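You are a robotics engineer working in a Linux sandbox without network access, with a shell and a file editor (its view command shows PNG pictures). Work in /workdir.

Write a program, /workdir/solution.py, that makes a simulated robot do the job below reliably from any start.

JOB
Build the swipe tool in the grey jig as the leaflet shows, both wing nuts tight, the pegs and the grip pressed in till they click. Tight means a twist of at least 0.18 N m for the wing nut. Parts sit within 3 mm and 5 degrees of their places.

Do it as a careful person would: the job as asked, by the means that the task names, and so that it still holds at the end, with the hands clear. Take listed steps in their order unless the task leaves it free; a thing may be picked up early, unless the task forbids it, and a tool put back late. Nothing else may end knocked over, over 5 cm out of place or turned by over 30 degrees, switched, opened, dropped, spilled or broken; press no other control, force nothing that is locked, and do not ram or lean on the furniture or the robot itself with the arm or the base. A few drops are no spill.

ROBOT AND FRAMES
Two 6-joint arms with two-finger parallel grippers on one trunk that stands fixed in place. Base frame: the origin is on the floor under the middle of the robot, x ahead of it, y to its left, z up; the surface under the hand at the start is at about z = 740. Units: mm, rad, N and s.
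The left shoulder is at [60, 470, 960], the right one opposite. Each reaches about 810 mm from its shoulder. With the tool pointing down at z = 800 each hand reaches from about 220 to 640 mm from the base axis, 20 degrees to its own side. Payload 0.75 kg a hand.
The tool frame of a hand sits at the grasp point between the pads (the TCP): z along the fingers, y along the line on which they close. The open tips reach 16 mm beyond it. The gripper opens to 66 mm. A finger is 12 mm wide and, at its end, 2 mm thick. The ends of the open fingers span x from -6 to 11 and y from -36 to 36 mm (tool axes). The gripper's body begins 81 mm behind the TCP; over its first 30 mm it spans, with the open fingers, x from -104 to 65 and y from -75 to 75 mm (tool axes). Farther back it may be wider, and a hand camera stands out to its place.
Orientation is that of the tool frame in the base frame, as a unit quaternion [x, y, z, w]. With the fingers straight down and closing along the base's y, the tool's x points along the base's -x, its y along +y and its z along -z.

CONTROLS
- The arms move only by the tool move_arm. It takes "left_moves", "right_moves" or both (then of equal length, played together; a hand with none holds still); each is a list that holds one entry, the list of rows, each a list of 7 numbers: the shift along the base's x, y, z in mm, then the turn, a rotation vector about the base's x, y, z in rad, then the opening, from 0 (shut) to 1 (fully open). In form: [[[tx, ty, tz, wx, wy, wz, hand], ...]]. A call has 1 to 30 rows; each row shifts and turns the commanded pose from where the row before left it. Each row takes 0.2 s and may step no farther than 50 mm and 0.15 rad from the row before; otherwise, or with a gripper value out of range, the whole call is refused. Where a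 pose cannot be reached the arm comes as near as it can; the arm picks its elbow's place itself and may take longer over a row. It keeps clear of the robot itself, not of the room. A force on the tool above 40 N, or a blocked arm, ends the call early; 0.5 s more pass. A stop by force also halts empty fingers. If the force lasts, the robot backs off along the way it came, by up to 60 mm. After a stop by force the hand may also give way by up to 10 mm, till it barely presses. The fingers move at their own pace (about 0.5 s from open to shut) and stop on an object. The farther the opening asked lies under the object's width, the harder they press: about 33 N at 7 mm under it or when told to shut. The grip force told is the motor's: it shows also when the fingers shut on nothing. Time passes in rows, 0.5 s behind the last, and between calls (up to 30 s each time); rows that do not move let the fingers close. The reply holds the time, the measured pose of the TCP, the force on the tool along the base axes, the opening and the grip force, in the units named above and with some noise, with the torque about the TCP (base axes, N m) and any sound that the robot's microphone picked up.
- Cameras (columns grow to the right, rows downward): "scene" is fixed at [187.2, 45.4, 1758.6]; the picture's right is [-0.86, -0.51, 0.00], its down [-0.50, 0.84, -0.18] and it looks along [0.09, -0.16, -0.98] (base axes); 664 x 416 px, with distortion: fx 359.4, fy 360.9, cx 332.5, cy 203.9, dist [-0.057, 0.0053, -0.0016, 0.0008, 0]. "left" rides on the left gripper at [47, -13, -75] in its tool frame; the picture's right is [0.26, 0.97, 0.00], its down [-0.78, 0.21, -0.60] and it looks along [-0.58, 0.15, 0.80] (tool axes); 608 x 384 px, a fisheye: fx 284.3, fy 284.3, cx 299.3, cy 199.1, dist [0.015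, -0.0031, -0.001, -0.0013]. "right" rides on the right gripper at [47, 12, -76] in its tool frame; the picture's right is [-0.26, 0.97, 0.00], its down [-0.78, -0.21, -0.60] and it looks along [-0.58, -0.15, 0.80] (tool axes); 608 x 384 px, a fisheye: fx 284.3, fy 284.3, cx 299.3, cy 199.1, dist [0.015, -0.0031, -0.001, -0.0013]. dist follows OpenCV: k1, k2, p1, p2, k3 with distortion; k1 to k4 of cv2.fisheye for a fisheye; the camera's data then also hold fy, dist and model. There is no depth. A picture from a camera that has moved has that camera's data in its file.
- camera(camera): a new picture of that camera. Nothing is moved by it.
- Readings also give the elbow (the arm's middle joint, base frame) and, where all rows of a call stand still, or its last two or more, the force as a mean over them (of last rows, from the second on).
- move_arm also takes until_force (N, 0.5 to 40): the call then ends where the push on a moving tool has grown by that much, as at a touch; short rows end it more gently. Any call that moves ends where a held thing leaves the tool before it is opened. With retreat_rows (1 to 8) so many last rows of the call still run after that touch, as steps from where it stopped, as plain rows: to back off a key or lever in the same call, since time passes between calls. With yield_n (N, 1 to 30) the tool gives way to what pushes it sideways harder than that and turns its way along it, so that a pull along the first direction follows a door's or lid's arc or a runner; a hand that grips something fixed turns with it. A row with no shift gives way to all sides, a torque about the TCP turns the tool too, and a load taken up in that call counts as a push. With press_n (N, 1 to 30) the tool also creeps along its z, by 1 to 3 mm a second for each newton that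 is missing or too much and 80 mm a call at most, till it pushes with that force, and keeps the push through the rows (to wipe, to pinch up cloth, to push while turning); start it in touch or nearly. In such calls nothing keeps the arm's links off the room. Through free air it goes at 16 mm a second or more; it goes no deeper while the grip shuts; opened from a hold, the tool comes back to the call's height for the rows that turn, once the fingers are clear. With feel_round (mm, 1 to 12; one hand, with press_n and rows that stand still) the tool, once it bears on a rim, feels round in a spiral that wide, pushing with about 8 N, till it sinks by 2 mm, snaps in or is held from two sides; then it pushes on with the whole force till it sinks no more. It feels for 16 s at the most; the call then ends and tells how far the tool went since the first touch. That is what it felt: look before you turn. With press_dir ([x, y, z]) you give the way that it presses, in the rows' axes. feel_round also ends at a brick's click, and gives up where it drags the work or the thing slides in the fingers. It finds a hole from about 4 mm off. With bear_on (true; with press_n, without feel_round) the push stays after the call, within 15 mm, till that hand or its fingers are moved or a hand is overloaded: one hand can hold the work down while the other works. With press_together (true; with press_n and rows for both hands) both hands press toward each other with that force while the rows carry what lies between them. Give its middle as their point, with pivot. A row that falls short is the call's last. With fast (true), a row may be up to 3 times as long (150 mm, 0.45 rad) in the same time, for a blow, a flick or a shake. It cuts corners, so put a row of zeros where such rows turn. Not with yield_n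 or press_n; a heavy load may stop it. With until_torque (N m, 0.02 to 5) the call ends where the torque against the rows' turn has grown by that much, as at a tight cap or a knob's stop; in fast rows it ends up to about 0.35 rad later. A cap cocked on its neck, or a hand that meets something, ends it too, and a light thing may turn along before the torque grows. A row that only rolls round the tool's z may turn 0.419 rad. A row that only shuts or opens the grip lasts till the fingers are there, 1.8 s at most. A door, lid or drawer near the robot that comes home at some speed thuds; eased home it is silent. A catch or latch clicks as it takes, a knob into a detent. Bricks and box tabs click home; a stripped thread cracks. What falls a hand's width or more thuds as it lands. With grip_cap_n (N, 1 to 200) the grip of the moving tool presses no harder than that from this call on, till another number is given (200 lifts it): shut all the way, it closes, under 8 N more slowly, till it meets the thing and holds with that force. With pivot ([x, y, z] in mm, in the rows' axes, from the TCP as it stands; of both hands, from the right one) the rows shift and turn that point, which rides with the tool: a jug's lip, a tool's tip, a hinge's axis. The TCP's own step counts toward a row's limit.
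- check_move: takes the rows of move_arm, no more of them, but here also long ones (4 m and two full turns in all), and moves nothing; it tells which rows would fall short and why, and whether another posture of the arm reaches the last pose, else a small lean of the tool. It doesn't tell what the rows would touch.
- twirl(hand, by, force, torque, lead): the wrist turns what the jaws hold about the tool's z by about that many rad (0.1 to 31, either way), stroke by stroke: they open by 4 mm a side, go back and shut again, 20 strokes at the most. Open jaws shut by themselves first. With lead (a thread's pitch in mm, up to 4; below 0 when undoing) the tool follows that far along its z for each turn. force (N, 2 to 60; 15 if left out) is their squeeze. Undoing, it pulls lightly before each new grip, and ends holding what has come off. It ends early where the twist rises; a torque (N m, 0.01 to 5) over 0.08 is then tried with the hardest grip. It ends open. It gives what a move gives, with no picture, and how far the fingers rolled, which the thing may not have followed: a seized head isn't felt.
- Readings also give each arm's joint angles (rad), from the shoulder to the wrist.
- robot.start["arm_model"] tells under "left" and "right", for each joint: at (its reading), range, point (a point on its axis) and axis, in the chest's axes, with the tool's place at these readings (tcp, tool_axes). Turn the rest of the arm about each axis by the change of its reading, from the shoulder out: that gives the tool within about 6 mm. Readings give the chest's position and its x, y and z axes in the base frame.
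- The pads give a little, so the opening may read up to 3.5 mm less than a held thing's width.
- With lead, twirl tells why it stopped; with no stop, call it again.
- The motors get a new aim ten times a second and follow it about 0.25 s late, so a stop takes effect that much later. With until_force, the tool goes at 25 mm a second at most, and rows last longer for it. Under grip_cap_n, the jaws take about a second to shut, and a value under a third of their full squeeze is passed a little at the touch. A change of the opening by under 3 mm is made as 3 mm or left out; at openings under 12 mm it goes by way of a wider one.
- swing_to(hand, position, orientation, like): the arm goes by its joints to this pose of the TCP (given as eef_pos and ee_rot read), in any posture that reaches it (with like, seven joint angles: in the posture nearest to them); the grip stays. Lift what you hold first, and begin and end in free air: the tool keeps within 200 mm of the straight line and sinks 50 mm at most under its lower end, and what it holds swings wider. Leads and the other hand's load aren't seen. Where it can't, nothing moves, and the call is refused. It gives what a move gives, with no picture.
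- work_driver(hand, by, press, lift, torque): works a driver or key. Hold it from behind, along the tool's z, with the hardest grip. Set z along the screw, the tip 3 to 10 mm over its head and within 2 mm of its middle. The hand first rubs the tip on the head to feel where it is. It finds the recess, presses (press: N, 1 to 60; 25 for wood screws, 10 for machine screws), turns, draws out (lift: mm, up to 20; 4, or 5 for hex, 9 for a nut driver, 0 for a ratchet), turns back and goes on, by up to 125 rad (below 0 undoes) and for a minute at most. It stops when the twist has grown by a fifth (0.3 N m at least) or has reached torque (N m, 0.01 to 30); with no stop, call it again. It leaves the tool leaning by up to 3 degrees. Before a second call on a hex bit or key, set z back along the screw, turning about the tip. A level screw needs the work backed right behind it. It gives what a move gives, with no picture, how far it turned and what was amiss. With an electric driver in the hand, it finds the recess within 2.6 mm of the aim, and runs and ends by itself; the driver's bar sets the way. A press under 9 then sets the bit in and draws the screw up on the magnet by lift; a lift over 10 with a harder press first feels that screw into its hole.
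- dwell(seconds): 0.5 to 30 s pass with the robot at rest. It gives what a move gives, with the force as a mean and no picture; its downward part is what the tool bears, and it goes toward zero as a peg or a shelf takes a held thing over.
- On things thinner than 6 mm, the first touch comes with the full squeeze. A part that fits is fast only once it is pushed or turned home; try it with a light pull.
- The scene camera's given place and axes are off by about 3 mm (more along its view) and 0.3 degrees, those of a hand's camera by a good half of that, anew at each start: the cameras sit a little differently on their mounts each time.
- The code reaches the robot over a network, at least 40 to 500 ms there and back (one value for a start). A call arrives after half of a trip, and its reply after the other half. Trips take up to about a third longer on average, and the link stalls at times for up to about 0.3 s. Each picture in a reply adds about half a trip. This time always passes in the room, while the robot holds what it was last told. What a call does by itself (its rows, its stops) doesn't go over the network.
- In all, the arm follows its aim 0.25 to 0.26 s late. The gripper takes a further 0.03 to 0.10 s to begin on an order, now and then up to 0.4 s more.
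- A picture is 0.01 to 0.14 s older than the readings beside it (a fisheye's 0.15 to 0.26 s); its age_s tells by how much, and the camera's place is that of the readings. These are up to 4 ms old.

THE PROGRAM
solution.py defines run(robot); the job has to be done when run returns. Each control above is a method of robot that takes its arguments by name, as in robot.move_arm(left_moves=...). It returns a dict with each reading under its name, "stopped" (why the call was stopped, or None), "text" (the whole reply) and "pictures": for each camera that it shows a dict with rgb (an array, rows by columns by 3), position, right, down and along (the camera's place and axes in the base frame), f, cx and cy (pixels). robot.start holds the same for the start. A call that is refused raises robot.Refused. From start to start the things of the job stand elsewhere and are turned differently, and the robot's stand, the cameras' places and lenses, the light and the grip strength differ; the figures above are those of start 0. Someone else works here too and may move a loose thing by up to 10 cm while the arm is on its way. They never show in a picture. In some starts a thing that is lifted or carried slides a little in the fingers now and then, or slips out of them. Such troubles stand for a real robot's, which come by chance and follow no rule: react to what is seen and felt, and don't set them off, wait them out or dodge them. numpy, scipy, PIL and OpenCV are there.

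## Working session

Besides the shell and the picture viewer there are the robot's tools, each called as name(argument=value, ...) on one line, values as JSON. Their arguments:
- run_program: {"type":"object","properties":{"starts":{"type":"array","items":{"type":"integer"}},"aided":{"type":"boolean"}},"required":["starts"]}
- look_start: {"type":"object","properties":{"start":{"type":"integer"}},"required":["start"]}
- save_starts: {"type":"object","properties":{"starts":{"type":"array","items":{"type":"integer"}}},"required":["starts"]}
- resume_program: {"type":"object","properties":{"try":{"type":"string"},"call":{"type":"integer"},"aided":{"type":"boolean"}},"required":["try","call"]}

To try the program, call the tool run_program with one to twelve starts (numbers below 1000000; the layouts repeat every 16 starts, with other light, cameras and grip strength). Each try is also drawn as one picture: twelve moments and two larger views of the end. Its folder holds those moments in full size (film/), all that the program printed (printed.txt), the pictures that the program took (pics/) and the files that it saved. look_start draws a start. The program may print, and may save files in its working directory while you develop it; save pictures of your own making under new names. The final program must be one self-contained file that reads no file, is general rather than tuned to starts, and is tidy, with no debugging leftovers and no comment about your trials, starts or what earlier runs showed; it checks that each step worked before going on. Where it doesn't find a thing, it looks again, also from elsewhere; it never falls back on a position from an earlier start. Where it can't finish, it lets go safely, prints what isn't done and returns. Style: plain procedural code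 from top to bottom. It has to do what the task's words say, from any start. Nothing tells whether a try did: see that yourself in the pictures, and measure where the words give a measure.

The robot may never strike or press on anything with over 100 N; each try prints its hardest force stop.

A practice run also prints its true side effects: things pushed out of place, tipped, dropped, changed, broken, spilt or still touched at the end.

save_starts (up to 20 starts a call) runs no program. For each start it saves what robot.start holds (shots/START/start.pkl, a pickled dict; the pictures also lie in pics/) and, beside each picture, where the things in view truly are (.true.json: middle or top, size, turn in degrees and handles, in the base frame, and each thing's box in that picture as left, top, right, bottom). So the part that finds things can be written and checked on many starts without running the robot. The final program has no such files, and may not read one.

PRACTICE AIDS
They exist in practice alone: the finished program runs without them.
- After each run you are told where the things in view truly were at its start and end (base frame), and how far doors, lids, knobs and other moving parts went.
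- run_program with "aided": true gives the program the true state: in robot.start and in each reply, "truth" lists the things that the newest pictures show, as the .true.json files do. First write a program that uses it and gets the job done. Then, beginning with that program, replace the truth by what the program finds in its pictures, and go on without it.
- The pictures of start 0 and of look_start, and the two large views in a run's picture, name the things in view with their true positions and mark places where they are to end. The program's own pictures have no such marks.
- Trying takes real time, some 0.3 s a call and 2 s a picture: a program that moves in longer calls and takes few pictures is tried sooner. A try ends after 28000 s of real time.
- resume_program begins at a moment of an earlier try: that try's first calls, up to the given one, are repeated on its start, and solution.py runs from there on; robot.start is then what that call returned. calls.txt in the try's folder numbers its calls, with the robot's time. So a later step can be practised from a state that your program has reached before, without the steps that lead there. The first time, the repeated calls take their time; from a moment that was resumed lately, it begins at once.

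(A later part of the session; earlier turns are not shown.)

```bash
cd /workdir/runs/032_start41; cut -c1-210 debug.txt | head -150
```

```text
touch 0 0 [6.0 4.7 2.7 1.5 1.3 1.2 1.2 1.2 1.2 1.2 1.2]
skip 0 30
skip 0 -30
skip 180 30
touch 0 15 [5.1 3.8 2.9 1.6 1.5 1.5 1.5 1.5 1.5 1.5 1.5]
touch 0 0 [5.9 5.0 3.5 2.7 1.7 1.2 1.2 1.2 1.2 1.2 1.2]
#336 v9 locate wing nut r [-20 -133 -15] n 3 match 0.29 merit 5.3 moved [0 0 -0] tilt 118 true[-0 0 0] tilt 118
#336 v9 == first wing nut [-20 -133 -15] loose  
#336 v9 plan r cost 26.4 loose lean 10>10 at [-2 -0 8] stage [-69 -63 -3]
#341 v10   hover share 0.89 match 0.27 [-0.0 -0.1 -0.0 -0.5 0.3 -0.0] true[-0 0 1] tilt 118
   at grasp [-0.31 -0.5  -1.47 -0.02 -0.31 -0.1 ]
   width 30.9 of 32.0
   put [-1.44  0.05  2.35 -0.36  0.05 -0.3 ]
#358 v13 locate wing nut r [-71 -62 -1] n 3 match 0.28 merit 5.5 moved [0 1 -2] tilt 118 true[-0 0 1] tilt 118
#358 v13 == first wing nut [-71 -62 -4] loose  
#366 v16 locate wing nut l [-71 -62 -4] n 3 match 0.21 merit 4.2 moved [-0 0 0] tilt 118 true[-0 0 0] tilt 118
#366 v16 plan l cost 9.7 loose lean 30>54 at [-0 0 9] stage [-69 -63 2]
#372 v17   hover share 0.62 match 0.24 [-0.2 -0.1 -0.1 -0.2 0.0 -0.1] true[-0 0 0] tilt 118
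   at grasp [ 0.25  0.61  1.76 -0.1   0.33  0.32]
   width 30.9 of 32.1
   put [-1.76  1.23  1.8   0.31  0.35 -0.18]
#392 v20 locate wing nut r [-71 -61 4] n 3 match 0.30 merit 5.8 moved [2 8 -4] tilt 1 true[-0 0 0] tilt 0
#392 v20 == first wing nut [-69 -54 -0] loose  
#392 v20 plan r cost 0.5  lean 21>20 at [0 0 13] final
#397 v21   hover share 0.83 match 0.27 [-0.2 0.0 0.0 0.1 0.1 0.3] true[0 0 0] tilt 0
   at grasp [ 0.   -0.24 -1.6   0.17  0.15  0.06]
   width 30.9 of 32
#403 v22   hand 0.89 0.25 2.8 [-0.0 0.1 -0.2 0.1 0.8 0.3] (2.9) cal true[-0 -0 0] tilt 1
#406 v23   hand 0.73 0.18 1.9 [-0.3 0.6 0.1 -0.2 -0.5 0.5] (1.8) cal true[-1 0 -0] tilt 7
#408 v24   hand 0.74 0.21 2.2 [-0.5 0.6 0.1 -0.3 -1.4 0.3] (2.5) cal true[-1 0 -0] tilt 7
#412 v24   over (0, 0) err 0.4 [-0.2 0.1 25.7] tilt 0.1 yaw 19.9 F [-2 -3 2] true[-1 0 0] tilt 7
#421 v25   hand 0.75 0.19 2.0 [-0.4 0.5 0.2 -0.2 -0.9 0.4] (2.3) cal true[-0 -0 0] tilt 7
#421 v25   over down err 0.0 [-0.8 0.6 18.9] tilt 0.4 yaw 19.9 F [0 1 3] true[-0 -0 0] tilt 7
#422 v25   over release err 0.0 [-0.5 0.5 18.6] tilt 0.5 yaw 19.7 F [0 0 5] true[-0 0 -1] tilt 8
#431 v28 locate wing nut r [-1 -36 28] n 3 match 0.22 merit 4.1 moved [0 -0 -2] tilt 0 true[0 1 0] tilt 0
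#431 v28 == first wing nut [-0 -36 26] engaged h 16.9 
#446 v28   stroke r lean 8 q2 0.64 idle 42 span 225/225 w 21.4 off [-2.6 4.8 -1.3] tq 2 11 6 7 5 3 4 3 15 6
      nut match 0.05 z 16.8 turned 183+87 cal true[-1 -0 -1] tilt 0
Trying again: the wing nut is not to be seen on its stud.
#460 v32 locate wing nut r [-0 -35 26] n 3 match 0.22 merit 4.1 moved [0 -1 -0] tilt 1 true[-0 0 -1] tilt 0
#460 v32 == first wing nut [-0 -36 26] engaged h 16.6 
#476 v32   stroke r lean 8 q2 0.65 idle 38 span 235/235 w 21.4 off [-3.5 8.1 -1.6] tq 8 3 2 6 -1 2 4 6 10 15
      nut match 0.24 z 15.6 turned 197-31 cal true[-0 0 0] tilt 0
#496 v33   stroke r lean 8 q2 0.65 idle 39 span 250/250 w 21.4 off [-2.3 5.1 -2.6] tq 5 8 -1 3 6 13 1 -2 3 11 12
      nut match 0.19 z 15.4 turned 211-13 cal true[0 1 -0] tilt 0
#513 v34   stroke r lean 8 q2 0.64 idle 42 span 235/235 w 21.1 off [-1.4 2.8 -1.5] tq 1 5 1 10 9 6 7 11 7 5
      nut match 0.26 z 14.8 turned 193-6 cal true[-0 1 0] tilt 0
#535 v35   stroke r lean 8 q2 0.64 idle 39 span 225/225 w 21.4 off [-2.2 6.3 -2.6] tq 4 6 2 -0 5 8 4 5 2 7
      nut match 0.24 z 14.0 turned 186-18 cal true[-0 1 -0] tilt 0
#553 v36   stroke r lean 8 q2 0.62 idle 38 span 235/235 w 21.1 off [-2.7 4.1 -2.4] tq -3 1 -5 -0 10 8 2 9 7 6
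      nut match 0.22 z 13.6 turned 197-8 cal true[-0 1 0] tilt 0
#571 v37   stroke r lean 8 q2 0.63 idle 42 span 230/230 w 21.4 off [-5.0 10.5 0.3] tq 0 -0 -1 -0 8 10 4 8 3 12
      nut match 0.17 z 13.4 turned 188-64 cal true[0 1 1] tilt 0
#593 v38   stroke r lean 8 q2 0.63 idle 42 span 285/285 w 21.4 off [-2.1 6.0 -2.5] tq 6 1 12 7 3 -1 10 2 7 9 6 12
      nut match 0.27 z 12.4 turned 243-15 cal true[-0 0 1] tilt 0
#611 v39   stroke r lean 8 q2 0.62 idle 40 span 235/235 w 21.4 off [-2.4 7.0 -1.7] tq 2 7 -2 1 8 8 -1 7 4 9
      nut match 0.23 z 11.5 turned 195-26 cal true[0 1 1] tilt 0
#640 v40   stroke r lean 8 q2 0.62 idle 39 span 240/245 w 21.4 off [-6.2 10.6 -0.9] tq 2 -2 4 -1 8 1 4 2 9 6 3 3 0 4 2 0 1 5 8 20
      nut match 0.26 z 11.6 turned 201-70 cal true[0 1 0] tilt 0
        0.08 [-0.11 -0.06 0.06] [-4 -4 3] [-1.8 0.9 -2.3] 21.1 P[427.0, -25.0, 768.0] -90.0 0 [3.0, 82.0]
        0.07 [0.10 -0.31 0.05] [-13 -12 2] [-2.6 0.9 -2.8] 21.1 P[427.0, -25.0, 768.0] -90.0 0 [3.0, 82.0]
        0.03 [0.13 -0.27 0.02] [-8 -6 2] [-2.3 1.2 -3.1] 21.1 P[427.0, -25.0, 768.0] -90.0 0 [3.0, 82.0]
        0.04 [0.13 -0.29 0.02] [-16 -14 2] [-3.2 1.0 -3.8] 21.1 P[427.0, -25.0, 768.0] -90.0 0 [3.0, 82.0]
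        0.05 [-0.20 0.09 0.04] [-10 -10 2] [-2.9 1.0 -3.4] 21.1 P[427.0, -25.0, 768.0] -90.0 0 [3.0, 82.0]
        0.10 [-0.24 0.11 0.09] [-4 -2 3] [-3.2 1.6 -3.5] 21.1 P[427.0, -25.0, 768.0] -90.0 0 [3.0, 82.0]
        -0.02 [0.23 -0.12 -0.01] [-12 -13 1] [-3.6 1.4 -3.6] 21.1 P[427.0, -25.0, 768.0] -90.0 0 [3.0, 82.0]
        0.02 [0.14 -0.22 0.01] [-13 -12 -0] [-4.3 2.6 -3.7] 21.1 P[427.0, -25.0, 768.0] -90.0 0 [2.0, 82.0]
        0.02 [0.22 -0.16 0.02] [-15 -13 0] [-4.7 3.4 -3.5] 21.4 P[427.0, -25.0, 768.0] -90.0 0 [-2.0, 82.0]
        0.02 [0.25 -0.19 0.02] [-10 -8 2] [-4.3 3.9 -3.4] 21.4 P[428.0, -25.0, 768.0] -90.0 0 [-6.0, 82.0]
        0.06 [0.05 0.06 0.07] [-9 -7 1] [-4.6 4.4 -3.3] 21.4 P[428.0, -25.0, 768.0] -90.0 0 [-11.0, 82.0]
        0.08 [-0.17 -0.04 0.06] [-1 0 2] [-5.1 4.9 -3.2] 21.4 P[427.0, -25.0, 768.0] -90.0 0 [-16.0, 82.0]
        0.02 [-0.14 0.26 0.04] [1 3 2] [-5.1 5.4 -3.2] 21.4 P[427.0, -25.0, 768.0] -90.0 0 [-22.0, 82.0]
        0.05 [-0.20 0.10 0.04] [15 15 3] [-4.7 6.0 -4.1] 21.4 P[427.0, -25.0, 769.0] -90.0 0 [-28.0, 82.0]
        0.08 [0.11 -0.30 0.06] [-8 -6 0] [-5.6 5.5 -3.9] 21.4 P[427.0, -25.0, 769.0] -90.0 0 [-40.0, 82.0]
        0.16 [-0.31 0.06 0.14] [9 9 0] [-5.2 6.0 -3.7] 21.4 P[427.0, -25.0, 768.0] -90.0 0 [-45.0, 82.0]
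        0.14 [-0.31 0.05 0.12] [14 14 2] [-4.8 6.6 -3.6] 21.1 P[427.0, -25.0, 768.0] -90.0 0 [-51.0, 82.0]
        0.09 [-0.04 0.04 0.09] [2 2 1] [-4.8 6.9 -3.2] 21.4 P[427.0, -25.0, 769.0] -90.0 0 [-57.0, 82.0]
        0.09 [0.00 0.00 0.09] [1 1 1] [-4.7 7.0 -3.1] 21.4 P[427.0, -25.0, 769.0] -90.0 0 [-59.0, 82.0]
#668 v41   stroke r lean 8 q2 0.66 idle 40 span 110/110 w 21.4 off [-4.9 7.3 -3.1] tq 8 7 3 4 5 10 -2 2 2 2 6 8 2 5 8 16 14 9 9
      nut match 0.21 z 12.3 turned 70-4 cal true[-0 0 -0] tilt 0
#696 v42   stroke r lean 8 q2 0.62 idle 41 span 230/230 w 21.1 off [-2.1 4.6 -4.3] tq -4 4 -3 -0 3 9 6 9 8 1 7 -1 7 -2 10 5 8 10 12 12
      nut match 0.23 z 10.9 turned 189-10 cal true[-0 1 0] tilt 0
#722 v43   stroke r lean 8 q2 0.64 idle 40 span 192/230 w 21.4 off [-7.2 6.6 -4.0] tq 0 -4 4 -1 5 6 -4 1 4 1 1 9 3 1 -1 13
      nut match 0.17 z 12.0 turned 152-45 cal true[0 0 -1] tilt 0
        0.09 [-0.26 0.14 0.08] [5 4 3] [0.2 -0.2 -1.7] 21.8 P[427.0, -25.0, 768.0] -90.0 0 [10.0, 82.0]
        0.02 [-0.16 0.05 0.01] [-4 -3 2] [-0.9 -0.8 -2.8] 21.8 P[427.0, -25.0, 768.0] -90.0 0 [10.0, 82.0]
        0.01 [0.18 -0.22 0.01] [-15 -14 1] [-1.8 -1.3 -3.0] 21.8 P[427.0, -25.0, 768.0] -90.0 0 [10.0, 82.0]
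        0.06 [0.07 -0.21 0.05] [-11 -10 1] [-1.4 -0.8 -3.5] 21.8 P[427.0, -25.0, 768.0] -90.0 0 [10.0, 82.0]
        0.03 [0.02 -0.20 0.01] [-10 -9 2] [-1.7 -0.5 -3.8] 21.8 P[427.0, -25.0, 768.0] -90.0 0 [10.0, 82.0]
        0.07 [0.07 -0.30 0.05] [-15 -14 1] [-3.1 0.4 -3.6] 21.8 P[427.0, -25.0, 768.0] -90.0 0 [10.0, 82.0]
        -0.04 [0.22 -0.03 -0.02] [-6 -5 2] [-3.2 1.6 -3.6] 21.8 P[427.0, -25.0, 768.0] -90.0 0 [10.0, 82.0]
        -0.03 [0.30 -0.15 -0.02] [-15 -14 0] [-4.3 2.1 -3.3] 22.1 P[428.0, -25.0, 768.0] -90.0 0 [4.0, 82.0]
        0.06 [0.09 -0.23 0.05] [-4 -3 2] [-3.9 3.0 -3.5] 19.7 P[428.0, -25.0, 770.0] -90.0 1 [0.0, 82.0]
        0.03 [0.20 -0.02 0.05] [-6 -4 2] [-4.3 3.5 -3.7] 19.7 P[428.0, -25.0, 769.0] -90.0 0 [-5.0, 82.0]
        0.02 [0.16 0.00 0.03] [-6 -4 2] [-5.2 3.6 -3.9] 19.7 P[428.0, -25.0, 768.0] -90.0 0 [-9.0, 82.0]
        0.00 [0.12 -0.03 0.01] [-9 -8 1] [-5.7 4.0 -3.6] 20.1 P[427.0, -25.0, 768.0] -90.0 0 [-12.0, 82.0]
        0.01 [0.13 -0.01 0.02] [-8 -6 0] [-6.0 4.4 -3.6] 20.1 P[427.0, -25.0, 768.0] -90.0 0 [-17.0, 82.0]
        0.07 [-0.10 0.05 0.07] [-1 0 1] [-6.0 4.9 -3.4] 20.1 P[427.0, -25.0, 768.0] -90.0 0 [-23.0, 82.0]
        0.13 [-0.12 -0.09 0.11] [-5 -4 0] [-6.1 5.4 -3.2] 20.1 P[427.0, -25.0, 769.0] -90.0 0 [-28.0, 82.0]
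        0.16 [-0.09 -0.12 0.14] [-9 -6 2] [-5.8 5.9 -3.1] 20.4 P[427.0, -25.0, 769.0] -90.0 0 [-33.0, 82.0]
        0.14 [-0.30 0.01 0.12] [4 6 1] [-5.4 6.6 -3.3] 20.4 P[427.0, -25.0, 768.0] -90.0 0 [-38.0, 82.0]
        0.12 [0.18 -0.29 0.10] [-12 -10 1] [-5.3 6.8 -2.0] 20.4 P[427.0, -25.0, 769.0] -90.0 1 [-43.0, 82.0]
#751 v44   stroke r lean 8 q2 0.64 idle 38 span 108/108 w 20.4 off [-5.7 6.9 -2.0] tq 9 2 1 6 3 7 -4 -3 6 3 2 0 1 7 13 16 14 12
      nut match 0.19 z 10.7 turned 70-18 cal true[0 1 0] tilt 0
#765 v45   stroke r lean 8 q2 0.68 idle 40 span 72/250 w 20.7 off [1.5 1.3 -0.8] tq -3 2 3 11 11 22
      nut match 0.09 z 11.8 turned 32+58 cal true[-0 1 -1] tilt 0
        0.01 [-0.24 0.22 0.01] [-3 -3 13] [2.8 1.6 10.9] 19.4 P[428.0, -24.0, 769.0] -90.0 0 [-70.0, 82.0]
        0.10 [-0.02 -0.27 0.07] [-13 -13 12] [3.8 1.5 11.0] 19.7 P[428.0, -24.0, 769.0] -90.0 0 [-70.0, 82.0]
        0.08 [-0.30 0.14 0.06] [-0 -1 13] [5.1 1.2 11.4] 19.4 P[428.0, -24.0, 769.0] -90.0 0 [-70.0, 82.0]
        0.07 [0.11 -0.25 0.06] [-10 -11 10] [6.3 0.9 11.3] 19.4 P[428.0, -24.0, 769.0] -90.0 0 [-70.0, 82.0]
        0.10 [-0.19 0.24 0.10] [-1 -4 11] [7.3 0.1 11.4] 19.4 P[428.0, -24.0, 768.0] -90.0 0 [-70.0, 82.0]
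        0.11 [-0.36 0.09 0.08] [8 5 11] [7.6 0.2 11.5] 22.1 P[428.0, -25.0, 768.0] -90.0 0 [-70.0, 82.0]
        0.09 [-0.23 0.29 0.09] [4 2 12] [9.1 -0.5 11.8] 22.1 P[427.0, -25.0, 768.0] -90.0 0 [-70.0, 82.0]
        0.20 [-0.30 0.04 0.17] [6 1 12] [9.8 -1.4 11.9] 22.1 P[427.0, -25.0, 768.0] -90.0 0 [-70.0, 82.0]
        0.15 [-0.24 0.03 0.13] [-0 -1 11] [10.6 -2.7 11.9] 22.1 P[427.0, -25.0, 768.0] -90.0 0 [-70.0, 82.0]
        0.10 [-0.01 -0.23 0.08] [-4 -8 11] [11.8 -3.9 11.9] 22.1 P[427.0, -25.0, 768.0] -90.0 0 [-71.0, 82.0]
        0.10 [0.09 -0.24 0.09] [-3 -6 10] [12.6 -4.7 11.9] 22.1 P[427.0, -25.0, 768.0] -90.0 0 [-71.0, 82.0]
        0.14 [0.08 -0.19 0.13] [-10 -12 10] [13.3 -5.8 11.8] 22.1 P[427.0, -25.0, 768.0] -90.0 0 [-71.0, 82.0]
        0.10 [0.10 -0.20 0.09] [-8 -11 8] [13.7 -7.3 11.9] 21.8 P[427.0, -25.0, 768.0] -90.0 0 [-71.0, 82.0]
        0.14 [0.07 -0.17 0.13] [-9 -13 11] [14.3 -8.7 11.8] 22.1 P[427.0, -25.0, 768.0] -90.0 0 [-71.0, 82.0]
        0.18 [-0.04 -0.01 0.18] [3 -2 14] [14.7 -9.1 11.7] 22.4 P[427.0, -24.0, 769.0] -90.0 0 [-70.0, 82.0]
        0.16 [0.02 -0.16 0.15] [-6 -10 12] [14.8 -10.2 11.4] 22.4 P[427.0, -24.0, 769.0] -90.0 0 [-70.0, 82.0]
        0.23 [0.02 -0.20 0.22] [-12 -16 13] [15.1 -11.2 11.2] 22.4 P[427.0, -24.0, 769.0] -90.0 0 [-70.0, 82.0]
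        0.13 [0.11 -0.10 0.13] [-12 -15 12] [15.1 -11.7 11.0] 20.1 P[427.0, -24.0, 769.0] -90.0 0 [-70.0, 82.0]
        0.17 [0.08 -0.11 0.17] [-13 -16 13] [15.2 -11.7 10.9] 20.4 P[427.0, -24.0, 769.0] -90.0 0 [-70.0, 82.0]
#801 v46   stroke r lean 8 q2 0.58 idle 40 span 110/110 w 20.4 off [15.1 -11.9 10.9] tq 1 10 8 7 10 11 9 20 15 10 10 14 10 14 18 16 23 13 17
      nut match 0.31 z 10.8 turned 70+48 cal true[0 1 0] tilt 0
#812 v47   stroke r lean 8 q2 0.66 idle 38 span 48/220 w 21.4 off [1.8 -0.8 -1.7] tq 2 2 7 16
Trying again: stopped in row 3 (right hand): the held thing left the tool.
#824 v50 locate wing nut r [0 -36 20] n 3 match 0.22 merit 3.8 moved [-0 -0 -0] tilt 2 true[0 0 0] tilt 0
#824 v50 == first wing nut [-0 -36 20] engaged h 10.8 
#834 v50   stroke r lean 8 q2 0.68 idle 40 span 48/220 w 21.1 off [1.9 -1.3 -3.9] tq -1 -0 2 19
      nut match 0.18 z 10.5 turned 8-7 cal true[-0 0 0] tilt 0
        0.04 [0.22 -0.18 0.04] [-10 -8 1] [-1.7 -0.6 -4.1] 19.7 P[427.0, -25.0, 768.0] -90.0 0 [-74.0, 82.0]
        -0.03 [0.23 -0.08 -0.02] [-7 -7 2] [-1.1 -1.1 -4.2] 19.7 P[427.0, -25.0, 768.0] -90.0 0 [-74.0, 82.0]
        -0.03 [-0.10 0.27 -0.01] [6 5 2] [-1.2 -2.0 -6.8] 19.7 P[427.0, -25.0, 768.0] -90.0 0 [-74.0, 82.0]
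        0.03 [-0.22 0.22 0.03] [11 9 2] [-1.2 -2.5 -6.5] 19.7 P[427.0, -25.0, 768.0] -90.0 0 [-74.0, 82.0]
        0.07 [-0.18 0.32 0.08] [14 12 4] [-0.3 -3.5 -6.8] 19.7 P[427.0, -25.0, 768.0] -90.0 0 [-74.0, 82.0]
        0.07 [0.04 -0.21 0.06] [-1 -3 1] [-0.4 -3.6 -6.7] 19.7 P[427.0, -24.0, 768.0] -90.0 0 [-74.0, 82.0]
        0.01 [-0.12 0.29 0.02] [6 4 1] [-0.7 -3.2 -6.7] 19.7 P[427.0, -24.0, 768.0] -90.0 0 [-74.0, 82.0]
        0.02 [-0.01 0.05 0.02] [2 0 1] [-0.5 -3.5 -6.8] 20.1 P[427.0, -24.0, 768.0] -90.0 0 [-74.0, 82.0]
        0.12 [0.14 -0.13 0.13] [4 3 3] [-0.3 -4.1 -7.2] 20.7 P[428.0, -24.0, 769.0] -90.0 0 [-74.0, 82.0]
        0.16 [0.30 0.00 0.19] [6 4 3] [-1.0 -4.7 -7.4] 21.8 P[428.0, -24.0, 769.0] -90.0 0 [-74.0, 82.0]
        0.31 [0.14 -0.31 0.30] [-2 -4 4] [-1.8 -5.3 -7.8] 22.4 P[428.0, -24.0, 769.0] -90.0 0 [-75.0, 82.0]
#855 v51   stroke r lean 8 q2 0.66 idle 41 span 66/111 w 22.4 off [-1.7 -5.7 -7.8] tq 4 -3 -3 3 7 7 1 2 12 16 31
      nut match 0.09 z 11.1 turned 25-55  true[0 1 6] tilt 3
        0.07 [-0.08 -0.09 0.05] [-7 -8 2] [-1.6 -0.9 -3.6] 19.7 P[428.0, -25.0, 768.0] -90.0 0 [-75.0, 82.0]
        0.05 [0.17 -0.24 0.04] [-5 -4 2] [-1.6 -0.1 -4.2] 19.7 P[428.0, -25.0, 768.0] -90.0 0 [-75.0, 82.0]
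        0.06 [0.15 -0.27 0.05] [-5 -6 1] [-2.0 -1.3 -6.6] 19.7 P[428.0, -25.0, 768.0] -90.0 0 [-75.0, 82.0]
        0.00 [-0.21 0.31 0.01] [14 13 3] [-1.1 -1.7 -6.8] 19.7 P[428.0, -25.0, 768.0] -90.0 0 [-75.0, 82.0]
```

```bash
cd /workdir/dev; wc -l src/*.py; cat src/00_head.py src/10_math.py src/20_arm.py src/30_cam.py
```

```text
   28 src/00_head.py
   79 src/10_math.py
  234 src/20_arm.py
  172 src/30_cam.py
   29 src/35_shapes.py
   58 src/36_parts.py
   29 src/37_hand.py
  114 src/40_calib.py
   80 src/42_search.py
   69 src/45_find.py
  103 src/50_move.py
   68 src/55_survey.py
   99 src/60_grasp.py
   32 src/61_seats.py
  108 src/62_stock.py
   62 src/64_locate.py
  106 src/65_plan.py
  107 src/70_carry.py
   55 src/75_insert.py
  102 src/80_nut.py
   80 src/90_main.py
 1814 total
"""Builds the swipe tool in its jig: sheet, rubber strip, clamp bar, wing nuts, pegs, grip.

The jig serves as a calibration target: every hand-camera picture of it refines the arms' joint
offsets, so that all poses here are true poses in the base frame (mm, rad). Parts are located by
fitting their edges to the pictures.
"""
from functools import lru_cache

import cv2
import numpy as np
from scipy.spatial import ConvexHull
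from scipy.spatial.transform import Rotation

X, Y, Z = np.eye(3)
DOWN = np.diag([-1.0, 1.0, -1.0])
TABLE = 740.0


class Record:
    def __init__(self, **fields):
        vars(self).update(fields)


class Failed(Exception):
    """A step did not work."""


world = Record(dice=np.random.default_rng(0))
# ---------------------------------------------------------------- poses

def rot(vector):
    return cv2.Rodrigues(np.asarray(vector, float))[0]


def turn(axis, degrees):
    return rot(np.asarray(axis, float) * np.radians(degrees))


def pose(rotation=np.eye(3), position=(0, 0, 0)):
    T = np.eye(4)
    T[:3, :3], T[:3, 3] = rotation, position
    return T


def shift(x, y, z):
    return pose(position=(x, y, z))


def raised(T, height):
    return shift(0, 0, height) @ T


def spin(axis, degrees):
    return pose(turn(axis, degrees))


def inv(T):
    return pose(T[:3, :3].T, -T[:3, :3].T @ T[:3, 3])


def apply(T, points):
    return np.asarray(points, float) @ T[:3, :3].T + T[:3, 3]


def unit(v):
    return v / (np.sqrt(np.einsum("...i,...i", v, v))[..., None] + 1e-12)


def gap(A, B):
    """Shift and rotation vector that lead from pose B to pose A."""
    return np.r_[A[:3, 3] - B[:3, 3], Rotation.from_matrix(A[:3, :3] @ B[:3, :3].T).as_rotvec()]


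def small(twist):
    """Pose of a shift and rotation vector, or a stack of such."""
    T = np.zeros(twist.shape[:-1] + (4, 4))
    T[..., :3, :3] = Rotation.from_rotvec(twist[..., 3:].reshape(-1, 3)).as_matrix().reshape(T[..., :3, :3].shape)
    T[..., :3, 3], T[..., 3, 3] = twist[..., :3], 1
    return T


def blend(A, B, share):
    d = gap(B, A) * share
    return pose(rot(d[3:]) @ A[:3, :3], A[:3, 3] + d[:3])


def adjoint(T):
    """Carries a twist from the frame T to the frame that T is given in."""
    R = T[:3, :3]
    return np.block([[R, np.cross(T[:3, 3], R.T).T], [np.zeros((3, 3)), R]])


def facing(heading, lean=0.0, roll=0.0):
    """Tool pointing down, its tip leaning towards the heading (camera side low), all in degrees."""
    return turn(Z, heading) @ turn(Y, -lean) @ turn(X, roll) @ DOWN


def bearing(v):
    return np.degrees(np.arctan2(v[1], v[0]))


def angle(a, b):
    return np.degrees(np.arccos(np.clip(unit(a) @ unit(b), -1, 1)))


def wrap(degrees, period=360):
    return (degrees + period / 2) % period - period / 2
# ---------------------------------------------------------------- arms

JOINT_AXES = (2, 1, 1, 2, 1, 2)
JOINT_LOW = np.array([-2.8, -1.3, 0.34, -2.85, 0.22, -2.9])
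JOINT_HIGH = np.array([2.8, 1.4, 2.6, 2.85, 2.1, 2.9])
JOINT_NOISE = np.array([1.8, 1.8, 3, 6, 4, 7]) * 1e-3
BACK_OFF = np.array([8, 26, 20, 22, 18, 22]) * 1e-3
BIAS_LIMIT = np.array([8, 8, 10, 0.04, 0.04, 0.04])
JOINT_STIFFNESS = np.array([200, 280, 260, 90, 90, 10]) * 1e3
FULL_OPEN = 66.0
FINGERTIP, PAD = np.array([3.5, 0, 14.5]), np.array([3.5, 0, 11.5])


def chain(arm, angles):
    """Nominal tool pose, and the twist of each joint, for the given joint angles."""
    R, point, twists = np.eye(3), arm.shoulder, np.zeros((6, 6))
    for i, length in enumerate((0, arm.upper, arm.fore, 0, 0, arm.hand)):
        a = R[:, JOINT_AXES[i]]
        twists[:, i] = (point[1] * a[2] - point[2] * a[1], point[2] * a[0] - point[0] * a[2],
                        point[0] * a[1] - point[1] * a[0], *a)
        R = rot(a * angles[i]) @ R
        point = point + length * R[:, 2]
    return pose(R, point), twists


def nominal_pose(arm, angles):
    return chain(arm, angles)[0]


def nominal_angles(arm, T):
    """Elbow-up joint angles for one nominal tool pose or a stack of them."""
    d = T[..., :3, 3] - arm.hand * T[..., :3, 2] - arm.shoulder
    a0, out = np.arctan2(d[..., 1], d[..., 0]), np.hypot(d[..., 0], d[..., 1])
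    cosine = (out ** 2 + d[..., 2] ** 2 - arm.upper ** 2 - arm.fore ** 2) / (2 * arm.upper * arm.fore)
    a2 = np.arccos(np.clip(cosine, -1, 1))
    a1 = np.arctan2(out, d[..., 2]) - np.arctan2(arm.fore * np.sin(a2), arm.upper + arm.fore * np.cos(a2))
    c0, s0, c, s = np.cos(a0), np.sin(a0), np.cos(a1 + a2), np.sin(a1 + a2)
    back = np.stack([c0 * c, s0 * c, -s, -s0, c0, 0 * c, c0 * s, s0 * s, c], -1)
    M = back.reshape(a0.shape + (3, 3)) @ T[..., :3, :3]
    return np.stack([a0, a1, a2, np.arctan2(M[..., 1, 2], M[..., 0, 2]),
                     np.arccos(np.clip(M[..., 2, 2], -1, 1)), np.arctan2(M[..., 2, 1], -M[..., 2, 0])], -1)


def footing(arm):
    """How the whole arm truly stands, against its nominal place."""
    return shift(*arm.shoulder) @ small(world.state[arm.states[18:]]) @ shift(*-arm.shoulder)


def tool_at(arm, angles):
    return footing(arm) @ nominal_pose(arm, angles)


def angles_for(arm, T):
    return nominal_angles(arm, inv(footing(arm)) @ T)


def slack(arm, angles):
    """Distance of true joint angles from the nearest limit; negative where a pose is out of reach."""
    angles = angles - world.state[arm.states[:6]]
    return np.minimum((angles - JOINT_LOW) * (1, 2, 0.45, 1, 1, 1), (JOINT_HIGH - angles) * (1, 2, 1, 1, 1, 1)).min(-1)


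def reach(arm, tools):
    return slack(arm, angles_for(arm, tools))


def read_pose(name, reply):
    return pose(Rotation.from_quat(reply[name + "_ee_rot"]).as_matrix(), reply[name + "_eef_pos"])


def make_arm(name, index, start):
    model = start["arm_model"][name]
    chest = pose(np.array(start["chest axes"]).T, start["chest position"])
    shoulder, elbow, wrist, tcp = apply(chest, model["point"] + [model["tcp"]])[[1, 3, 5, 7]]
    arm = Record(name=name, shoulder=shoulder, upper=np.linalg.norm(elbow - shoulder),
                 fore=np.linalg.norm(wrist - elbow), hand=np.linalg.norm(tcp - wrist),
                 side=np.sign(shoulder[1]), states=24 * index + np.arange(24), held=None, parked=False,
                 oriented=False)
    reading = pose(Rotation.from_matrix(chest[:3, :3] @ np.transpose(model["tool_axes"])).as_matrix(), tcp)
    arm.mount = inv(reading) @ camera_pose(start["pictures"][name])
    arm.reading = arm.aim = arm.last_look = nominal_angles(arm, reading)
    arm.width = arm.opening = FULL_OPEN
    arm.way, arm.bias, arm.landings = np.zeros(6), np.zeros(6), 0
    arm.droop = np.array([0, -0.018, 0, 0, 0, 0])
    arm.play = np.array([2.7, 11, 8.3, 2.5, 4.5, 2]) * 1e-3
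    arm.doubt = np.tile(np.diag([0.005, 0.0012]) ** 2, (6, 1, 1))
    arm.command = nominal_pose(arm, arm.reading + arm.droop)
    return arm


def offsets(arm, reading):
    """True minus read joint angles; the local part fades away from where it was last seen."""
    state = world.state[arm.states]
    return state[:6] + state[12:18] * np.exp(-np.linalg.norm(reading - arm.last_look) / LOCAL_RANGE)


def true_angles(arm):
    return arm.reading + offsets(arm, arm.reading)


def tool(arm):
    return tool_at(arm, true_angles(arm))


def note(reply):
    for arm in world.arms:
        arm.reading = nominal_angles(arm, read_pose(arm.name, reply))
        arm.width = reply[arm.name + "_width"]
    world.reply = reply


def restart(arm, lead):
    """The robot has given up its commanded pose; goes on from where the arm is."""
    arm.aim, arm.way = arm.reading, np.zeros(6)
    arm.command = nominal_pose(arm, arm.reading + lead)
    arm.doubt[:, 0, 0] += 0.01 ** 2


def send(arm, commands, **options):
    """Plays commanded poses, one to a row, at the arm's present opening; returns the replies' text."""
    rows = []
    for T in commands:
        step = gap(T, arm.command)
        parts = int(np.ceil(max(np.linalg.norm(step[:3]) / 48, np.linalg.norm(step[3:]) / 0.14, 1)))
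        step = np.r_[(step[:3] / parts).round(1), (step[3:] / parts).round(4)]
        rows += [[*map(float, step), float(np.clip(arm.opening / FULL_OPEN, 0, 1))]] * parts
        arm.command = pose(rot(parts * step[3:]) @ arm.command[:3, :3], arm.command[:3, 3] + parts * step[:3])
    heard = ""
    for first in range(0, len(rows), 30):
        reply = world.robot.move_arm(**{arm.name + "_moves": [rows[first:first + 30]]}, **options)
        note(reply)
        heard += reply["text"]
        trace(arm, rows[first:first + 30], reply)  # DBG
        if reply["stopped"]:
            restart(arm, 0)
            raise Failed(reply["stopped"].split(";")[0])
    return heard


def learn_play(arm, before):
    """Each joint trails its command by droop + way * play; both are tracked from the readings."""
    lag, travel = arm.aim + arm.droop + arm.way * arm.play - arm.reading, arm.reading - before
    arm.doubt += np.linalg.norm(travel) * np.diag([0.003, 0.0003]) ** 2
    for j in np.flatnonzero((travel * arm.way > 0.015) & (abs(arm.aim - arm.reading) < 0.04)):
        h = np.array([1, arm.way[j]])
        miss = lag[j] - h @ (arm.droop[j], arm.play[j])
        gain = arm.doubt[j] @ h / (h @ arm.doubt[j] @ h + JOINT_NOISE[j] ** 2)
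        arm.droop[j] += gain[0] * miss
        arm.play[j] = np.clip(arm.play[j] + gain[1] * miss, 0.001, 0.03)
        arm.doubt[j] -= np.outer(gain, h @ arm.doubt[j])


def drive(arm, path, learn=True):
    """Follows true joint angles, leading each joint by its play in the way that it turns."""
    before, commands = arm.reading, []
    arm.aim, arm.way = arm.reading, np.zeros(6)
    for angles in path:
        step = angles - offsets(arm, angles - world.state[arm.states[:6]]) - arm.aim
        step[abs(step) < 3e-4] = 0
        arm.aim, arm.way = arm.aim + step, np.where(step == 0, arm.way, np.sign(step))
        commands.append(nominal_pose(arm, arm.aim + arm.droop + arm.way * arm.play))
    send(arm, commands + commands[-1:])
    if np.linalg.norm(gap(nominal_pose(arm, arm.aim), nominal_pose(arm, arm.reading)) * (1, 1, 1, 100, 100, 100)) > 35:
        restart(arm, arm.droop)
    elif learn and arm.reading[2] > 0.55:
        learn_play(arm, before)


def line(arm, A, B, step=25.0):
    """Joint angles along the straight way between two tool poses."""
    d = gap(B, A)
    rows = int(np.ceil(max(np.linalg.norm(d[:3]), 250 * np.linalg.norm(d[3:]), 1e-3) / step))
    return angles_for(arm, np.array([blend(A, B, (k + 1) / rows) for k in range(rows)]))


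def sweep(a, b):
    """Joint angles along the straight way between two postures."""
    rows = int(np.ceil(max((abs(b - a) * [600, 600, 500, 250, 300, 250]).max(), 1) / 28))
    return a + np.outer(np.arange(1, rows + 1) / rows, b - a)


def jacobian(arm, point):
    """Shift of a point and turn of the tool per joint angle."""
    twists = adjoint(footing(arm)) @ chain(arm, true_angles(arm))[1]
    return np.vstack([twists[:3] + np.cross(twists[3:].T, point).T, twists[3:]])


def aimed_off(arm, T, point=PAD):
    """Joint angles to ask for, so that the tool's point gets to where it is at T."""
    return angles_for(arm, pose(rot(arm.bias[3:]) @ T[:3, :3], apply(T, point) + arm.bias[:3]) @ shift(*-point))


def land(arm, T, point=PAD, tolerance=0.5, tries=8):
    """Comes down to T along one short way, so that the joints' play repeats and can be aimed off."""
    back = angles_for(arm, raised(T, 14)) - angles_for(arm, T)
    back = np.where(back < 0, -1, 1) * np.maximum(abs(back), BACK_OFF)
    for attempt in range(tries):
        drive(arm, aimed_off(arm, T, point) + np.outer((1, 1, 0.58, 0.32, 0.16, 0.06, 0), back), learn=False)
        miss = gap(T @ shift(*point), tool(arm) @ shift(*point))
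        arm.bias = np.clip(arm.bias + miss / (1.15 + 0.55 * min(arm.landings, 5)), -BIAS_LIMIT, BIAS_LIMIT)
        arm.landings += 1
        error = np.linalg.norm(miss * (1, 1, 0.2, 15, 15, 25))
        if error < tolerance * (1 + 0.06 * attempt):
            break
    if np.linalg.norm(miss[:3]) > 10:
        restart(arm, arm.droop)
        raise Failed(f"the {arm.name} arm falls short")
    return error


def sink(arm, depth, step=6.0, up=Z):
    """Lowers the command straight down from a landing."""
    rows = int(abs(depth) / step) + 1
    send(arm, [shift(*-up * depth * min(k / rows, 1)) @ arm.command for k in range(1, rows + 2)])


def feel_down(arm, depth):
    """Sinks by millimetres, so far or until something bears the tool; tells whether the way was free."""
    levels = [apply(tool(arm), PAD)[2]]
    while levels[0] - levels[-1] < depth:
        sink(arm, 1)
        levels.append(apply(tool(arm), PAD)[2])
        if len(levels) > 4 and levels[-4] - levels[-1] < 1:
            print('     felt', vec(-np.diff(levels)))  # DBG
            return False
    return True


def set_fingers(arm, opening, force=200, rows=3):
    opening = min(opening, FULL_OPEN)
    if opening != arm.opening:
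        arm.opening = opening
        send(arm, [arm.command] * rows, grip_cap_n=force)
    return arm.width
# ---------------------------------------------------------------- cameras and edge fitting

def camera_pose(picture):
    U, _, V = np.linalg.svd(np.c_[picture["right"], picture["down"], picture["along"]])
    return pose(U @ V, picture["position"])


def fisheye(view, x, y, z):
    """Column and row of points given in the camera's frame."""
    fx, fy, cx, cy, k1, k2, k3, k4 = view.lens
    r = np.sqrt(x * x + y * y) + 1e-9
    t = np.arctan2(r, z)
    s = np.minimum(t * t, 2.2)
    scale = t * (1 + s * (k1 + s * (k2 + s * (k3 + s * k4)))) / r
    return cx + fx * scale * x, cy + fy * scale * y


def project(view, points):
    return np.stack(fisheye(view, points[..., 0], points[..., 1], points[..., 2]), -1)


def pixels(view, points):
    return project(view, apply(inv(view.pose), points))


def in_frame(view, uv, border=4):
    (rows, columns, _), (f, _, cx, cy), u, v = view.rgb.shape, view.lens[:4], uv[..., 0], uv[..., 1]
    inside = (u > border) & (v > border) & (u < columns - 1 - border) & (v < rows - 1 - border)
    return inside & ((u - cx) ** 2 + (v - cy) ** 2 < (1.02 * f) ** 2)


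def sample(image, uv):
    uv = uv.astype(np.float32)
    return np.float32(cv2.remap(image, uv[..., 0], uv[..., 1], cv2.INTER_CUBIC, borderMode=cv2.BORDER_REPLICATE))


def edge(a, b, out, faces=(Z, Z), sharp=True, step=3.0, radius=0.0, key=(0, 0, 0)):
    """Samples of a straight edge: place, tangent, outward side, both face normals, sharpness, rounding,
    and the colour in which the inner side outshines the outer (zero if unknown)."""
    a, b = np.array(a, float), np.array(b, float)
    count = max(1, round(np.linalg.norm(b - a) / step))
    points = a + np.outer((np.arange(count) + 0.5) / count, b - a)
    return np.c_[points, np.tile(np.r_[unit(b - a), out, faces[0], faces[1], sharp, radius, key], (count, 1))]


def circle(centre, radius, count=24):
    a = (np.arange(count) + 0.5) * 2 * np.pi / count
    return np.add(centre, radius * np.c_[np.cos(a), np.sin(a), 0 * a])


def hole(centre, radius, key=(0, 0, 0), face=Z):
    rim = circle(centre, radius * 1.02, 16)
    return np.vstack([edge(a, b, unit(centre - (a + b) / 2), (face, face), key=key)
                      for a, b in zip(rim, np.roll(rim, 1, 0))])


def box(x, y, z):
    return np.array([(a, b, c) for a in x for b in y for c in z], float)


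def post(x, y, radius, low, high):
    return np.vstack([circle((x, y, low), radius), circle((x, y, high), radius)])


def hull_edges(points, step=1.5, crease=180, radius=0.0, key=(0, 0, 0)):
    """Edge samples of a convex solid; those bent by more than crease degrees show from the front too."""
    hull, found = ConvexHull(points), []
    for i, corners in enumerate(hull.simplices):
        for k, j in enumerate(hull.neighbors[i]):
            faces = hull.equations[i, :3], hull.equations[j, :3]
            bend = angle(*faces)
            if i < j and bend > 1:
                a, b = points[np.delete(corners, k)]
                found.append(edge(a, b, unit(faces[0] + faces[1]), faces, bend > crease, step, radius, key))
    return np.vstack(found)


def make_shape(solids, edges=None):
    """A rigid shape made of convex solids."""
    planes = [np.unique(ConvexHull(points).equations.round(5), axis=0) for points in solids]
    boxes = [((points.max(0) + points.min(0)) / 2, np.ptp(points, axis=0) / 2) for points in solids]
    return Record(solids=solids, planes=planes, boxes=boxes, edges=edges)


def hidden(points, eye, shape, T, margin):
    """Which points the shape at pose T, grown by the margin, hides from the eye."""
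    back = inv(T)
    points, eye = apply(back, points), apply(back, eye)
    result = np.zeros(len(points), bool)
    for planes in shape.planes:
        height = planes[:, :3] @ points.T + planes[:, 3:] - margin
        rate = planes[:, :3] @ (eye - points).T
        crossing = -height / np.where(rate == 0, 1e-9, rate)
        result |= (crossing * (rate < 0)).max(0, initial=0) < np.where(rate < 0, 1, crossing).min(0, initial=1)
    return result


def outlining(E, eyes):
    """Which edge samples show as edges from an eye, or several, given in the shape's frame."""
    first, second = [eyes @ faces.T > (E[:, :3] * faces).sum(1) for faces in (E[:, 9:12], E[:, 12:15])]
    return (first != second) | (first & (E[:, 15] > 0))


def visible_edges(view, shape, T):
    eye = view.pose[:3, 3]
    E = shape.edges[outlining(shape.edges, apply(inv(T), eye))]
    points = apply(T, E[:, :3])
    shown = in_frame(view, pixels(view, points)) & ~hidden(points, eye, shape, T, -0.05)
    for other, place, margin in view.covers:
        if other is not shape:
            shown[shown] = ~hidden(points[shown], eye, other, place, margin)
    return E[shown]


def edge_geometry(view, T, E):
    """Pixel, outward image normal and derivative by the shape's own twist for each edge sample."""
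    relative = inv(view.pose) @ T
    points = apply(relative, E[:, :3])
    uv = project(view, points)
    D = np.stack([(project(view, points + 0.01 * axis) - uv) / 0.01 for axis in relative[:3, :3].T], -1)
    tangent = unit(np.einsum("nij,nj->ni", D, E[:, 3:6]))
    normal = np.c_[-tangent[:, 1], tangent[:, 0]]
    slope = np.einsum("ni,nij->nj", normal, D)
    side = np.where((slope * E[:, 6:9]).sum(1) < 0, -1, 1)[:, None]
    uv = uv + normal * side * E[:, 16:17] * np.linalg.norm(slope, axis=1, keepdims=True)
    return uv, normal * side, np.c_[slope, np.cross(E[:, :3], slope)] * side


def find_edges(view, key, uv, normal, spread):
    """Offset and strength of the likeliest image edge along each normal."""
    steps = np.arange(-np.ceil(3 * spread) - 2, np.ceil(3 * spread) + 2.1, 0.5)
    along = normal[:, None, ::-1] * (-0.8, 0.8)
    probe = uv[:, None] + steps[:, None] * normal[:, None]
    colours = sum(sample(view.rgb, probe + k * along) for k in (-1, 0, 1)) / 3
    light = colours ** 2 / (2 * colours.mean((1, 2), keepdims=True) + 20)
    fall, steps = light[:, :-2] - light[:, 2:], steps[1:-1]
    fall = np.where(key.any(1)[:, None], np.einsum("nsc,nc->ns", fall, key), np.sqrt((fall ** 2).mean(2)))
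    peaks = np.zeros_like(fall)
    peaks[:, 1:-1] = fall[:, 1:-1] * ((fall[:, 1:-1] >= fall[:, :-2]) & (fall[:, 1:-1] > fall[:, 2:]))
    merit = np.sqrt(peaks.clip(0)) * np.exp(-0.5 * (steps / (1.7 * spread)) ** 2)
    best, each = merit.argmax(1).clip(1, len(steps) - 2), np.arange(len(uv))
    a, b, c = fall[each, best - 1], fall[each, best], fall[each, best + 1]
    offset = steps[best] + 0.5 * np.clip(0.5 * (a - c) / np.minimum(a - 2 * b + c, -1e-6), -1, 1)
    return offset, np.where(merit.max(1) > 0, b, 0)


def fit(views, shape, guess, covariance, faint=10.0):
    """Fits the shape's edges to the views, held to the guess by its covariance (own-frame twist)."""
    T, stiffness, spread = guess, np.linalg.inv(covariance), None
    result = Record(pose=guess, information=np.zeros((6, 6)), count=0, share=0.0)
    for _ in range(10):
        seen = [(view, visible_edges(view, shape, T)) for view in views]
        seen = [(view, *edge_geometry(view, T, E), E[:, 17:]) for view, E in seen if len(E) > 3]
        if not seen:
            break
        J = np.vstack([item[3] for item in seen])
        if spread is None:
            spread = np.clip(np.sqrt(((J @ covariance) * J).sum(1).mean()), 1.0, 9.0)
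        offset, strength = np.hstack([find_edges(view, key, uv, n, spread) for view, uv, n, _, key in seen])
        drift, step = gap(inv(guess) @ T, np.eye(4)), np.zeros(6)
        for _ in range(5):
            miss = offset - J @ step
            weight = np.clip(strength / faint, 0, 1) ** 2 / (1 + (miss / (0.8 * spread)) ** 2) ** 2
            weighted = J.T * weight / (1.2 * spread) ** 2
            step = np.linalg.solve(weighted @ J + stiffness, weighted @ offset - stiffness @ drift)
        T = T @ small(step)
        good = (abs(offset - J @ step) < 0.9) & (strength > 0.4 * faint)
        result = Record(pose=T, information=weighted @ J, count=good.sum(), share=good.mean())
        if spread <= 0.6:
            break
        spread = max(0.6, 0.68 * spread)
    return result
```

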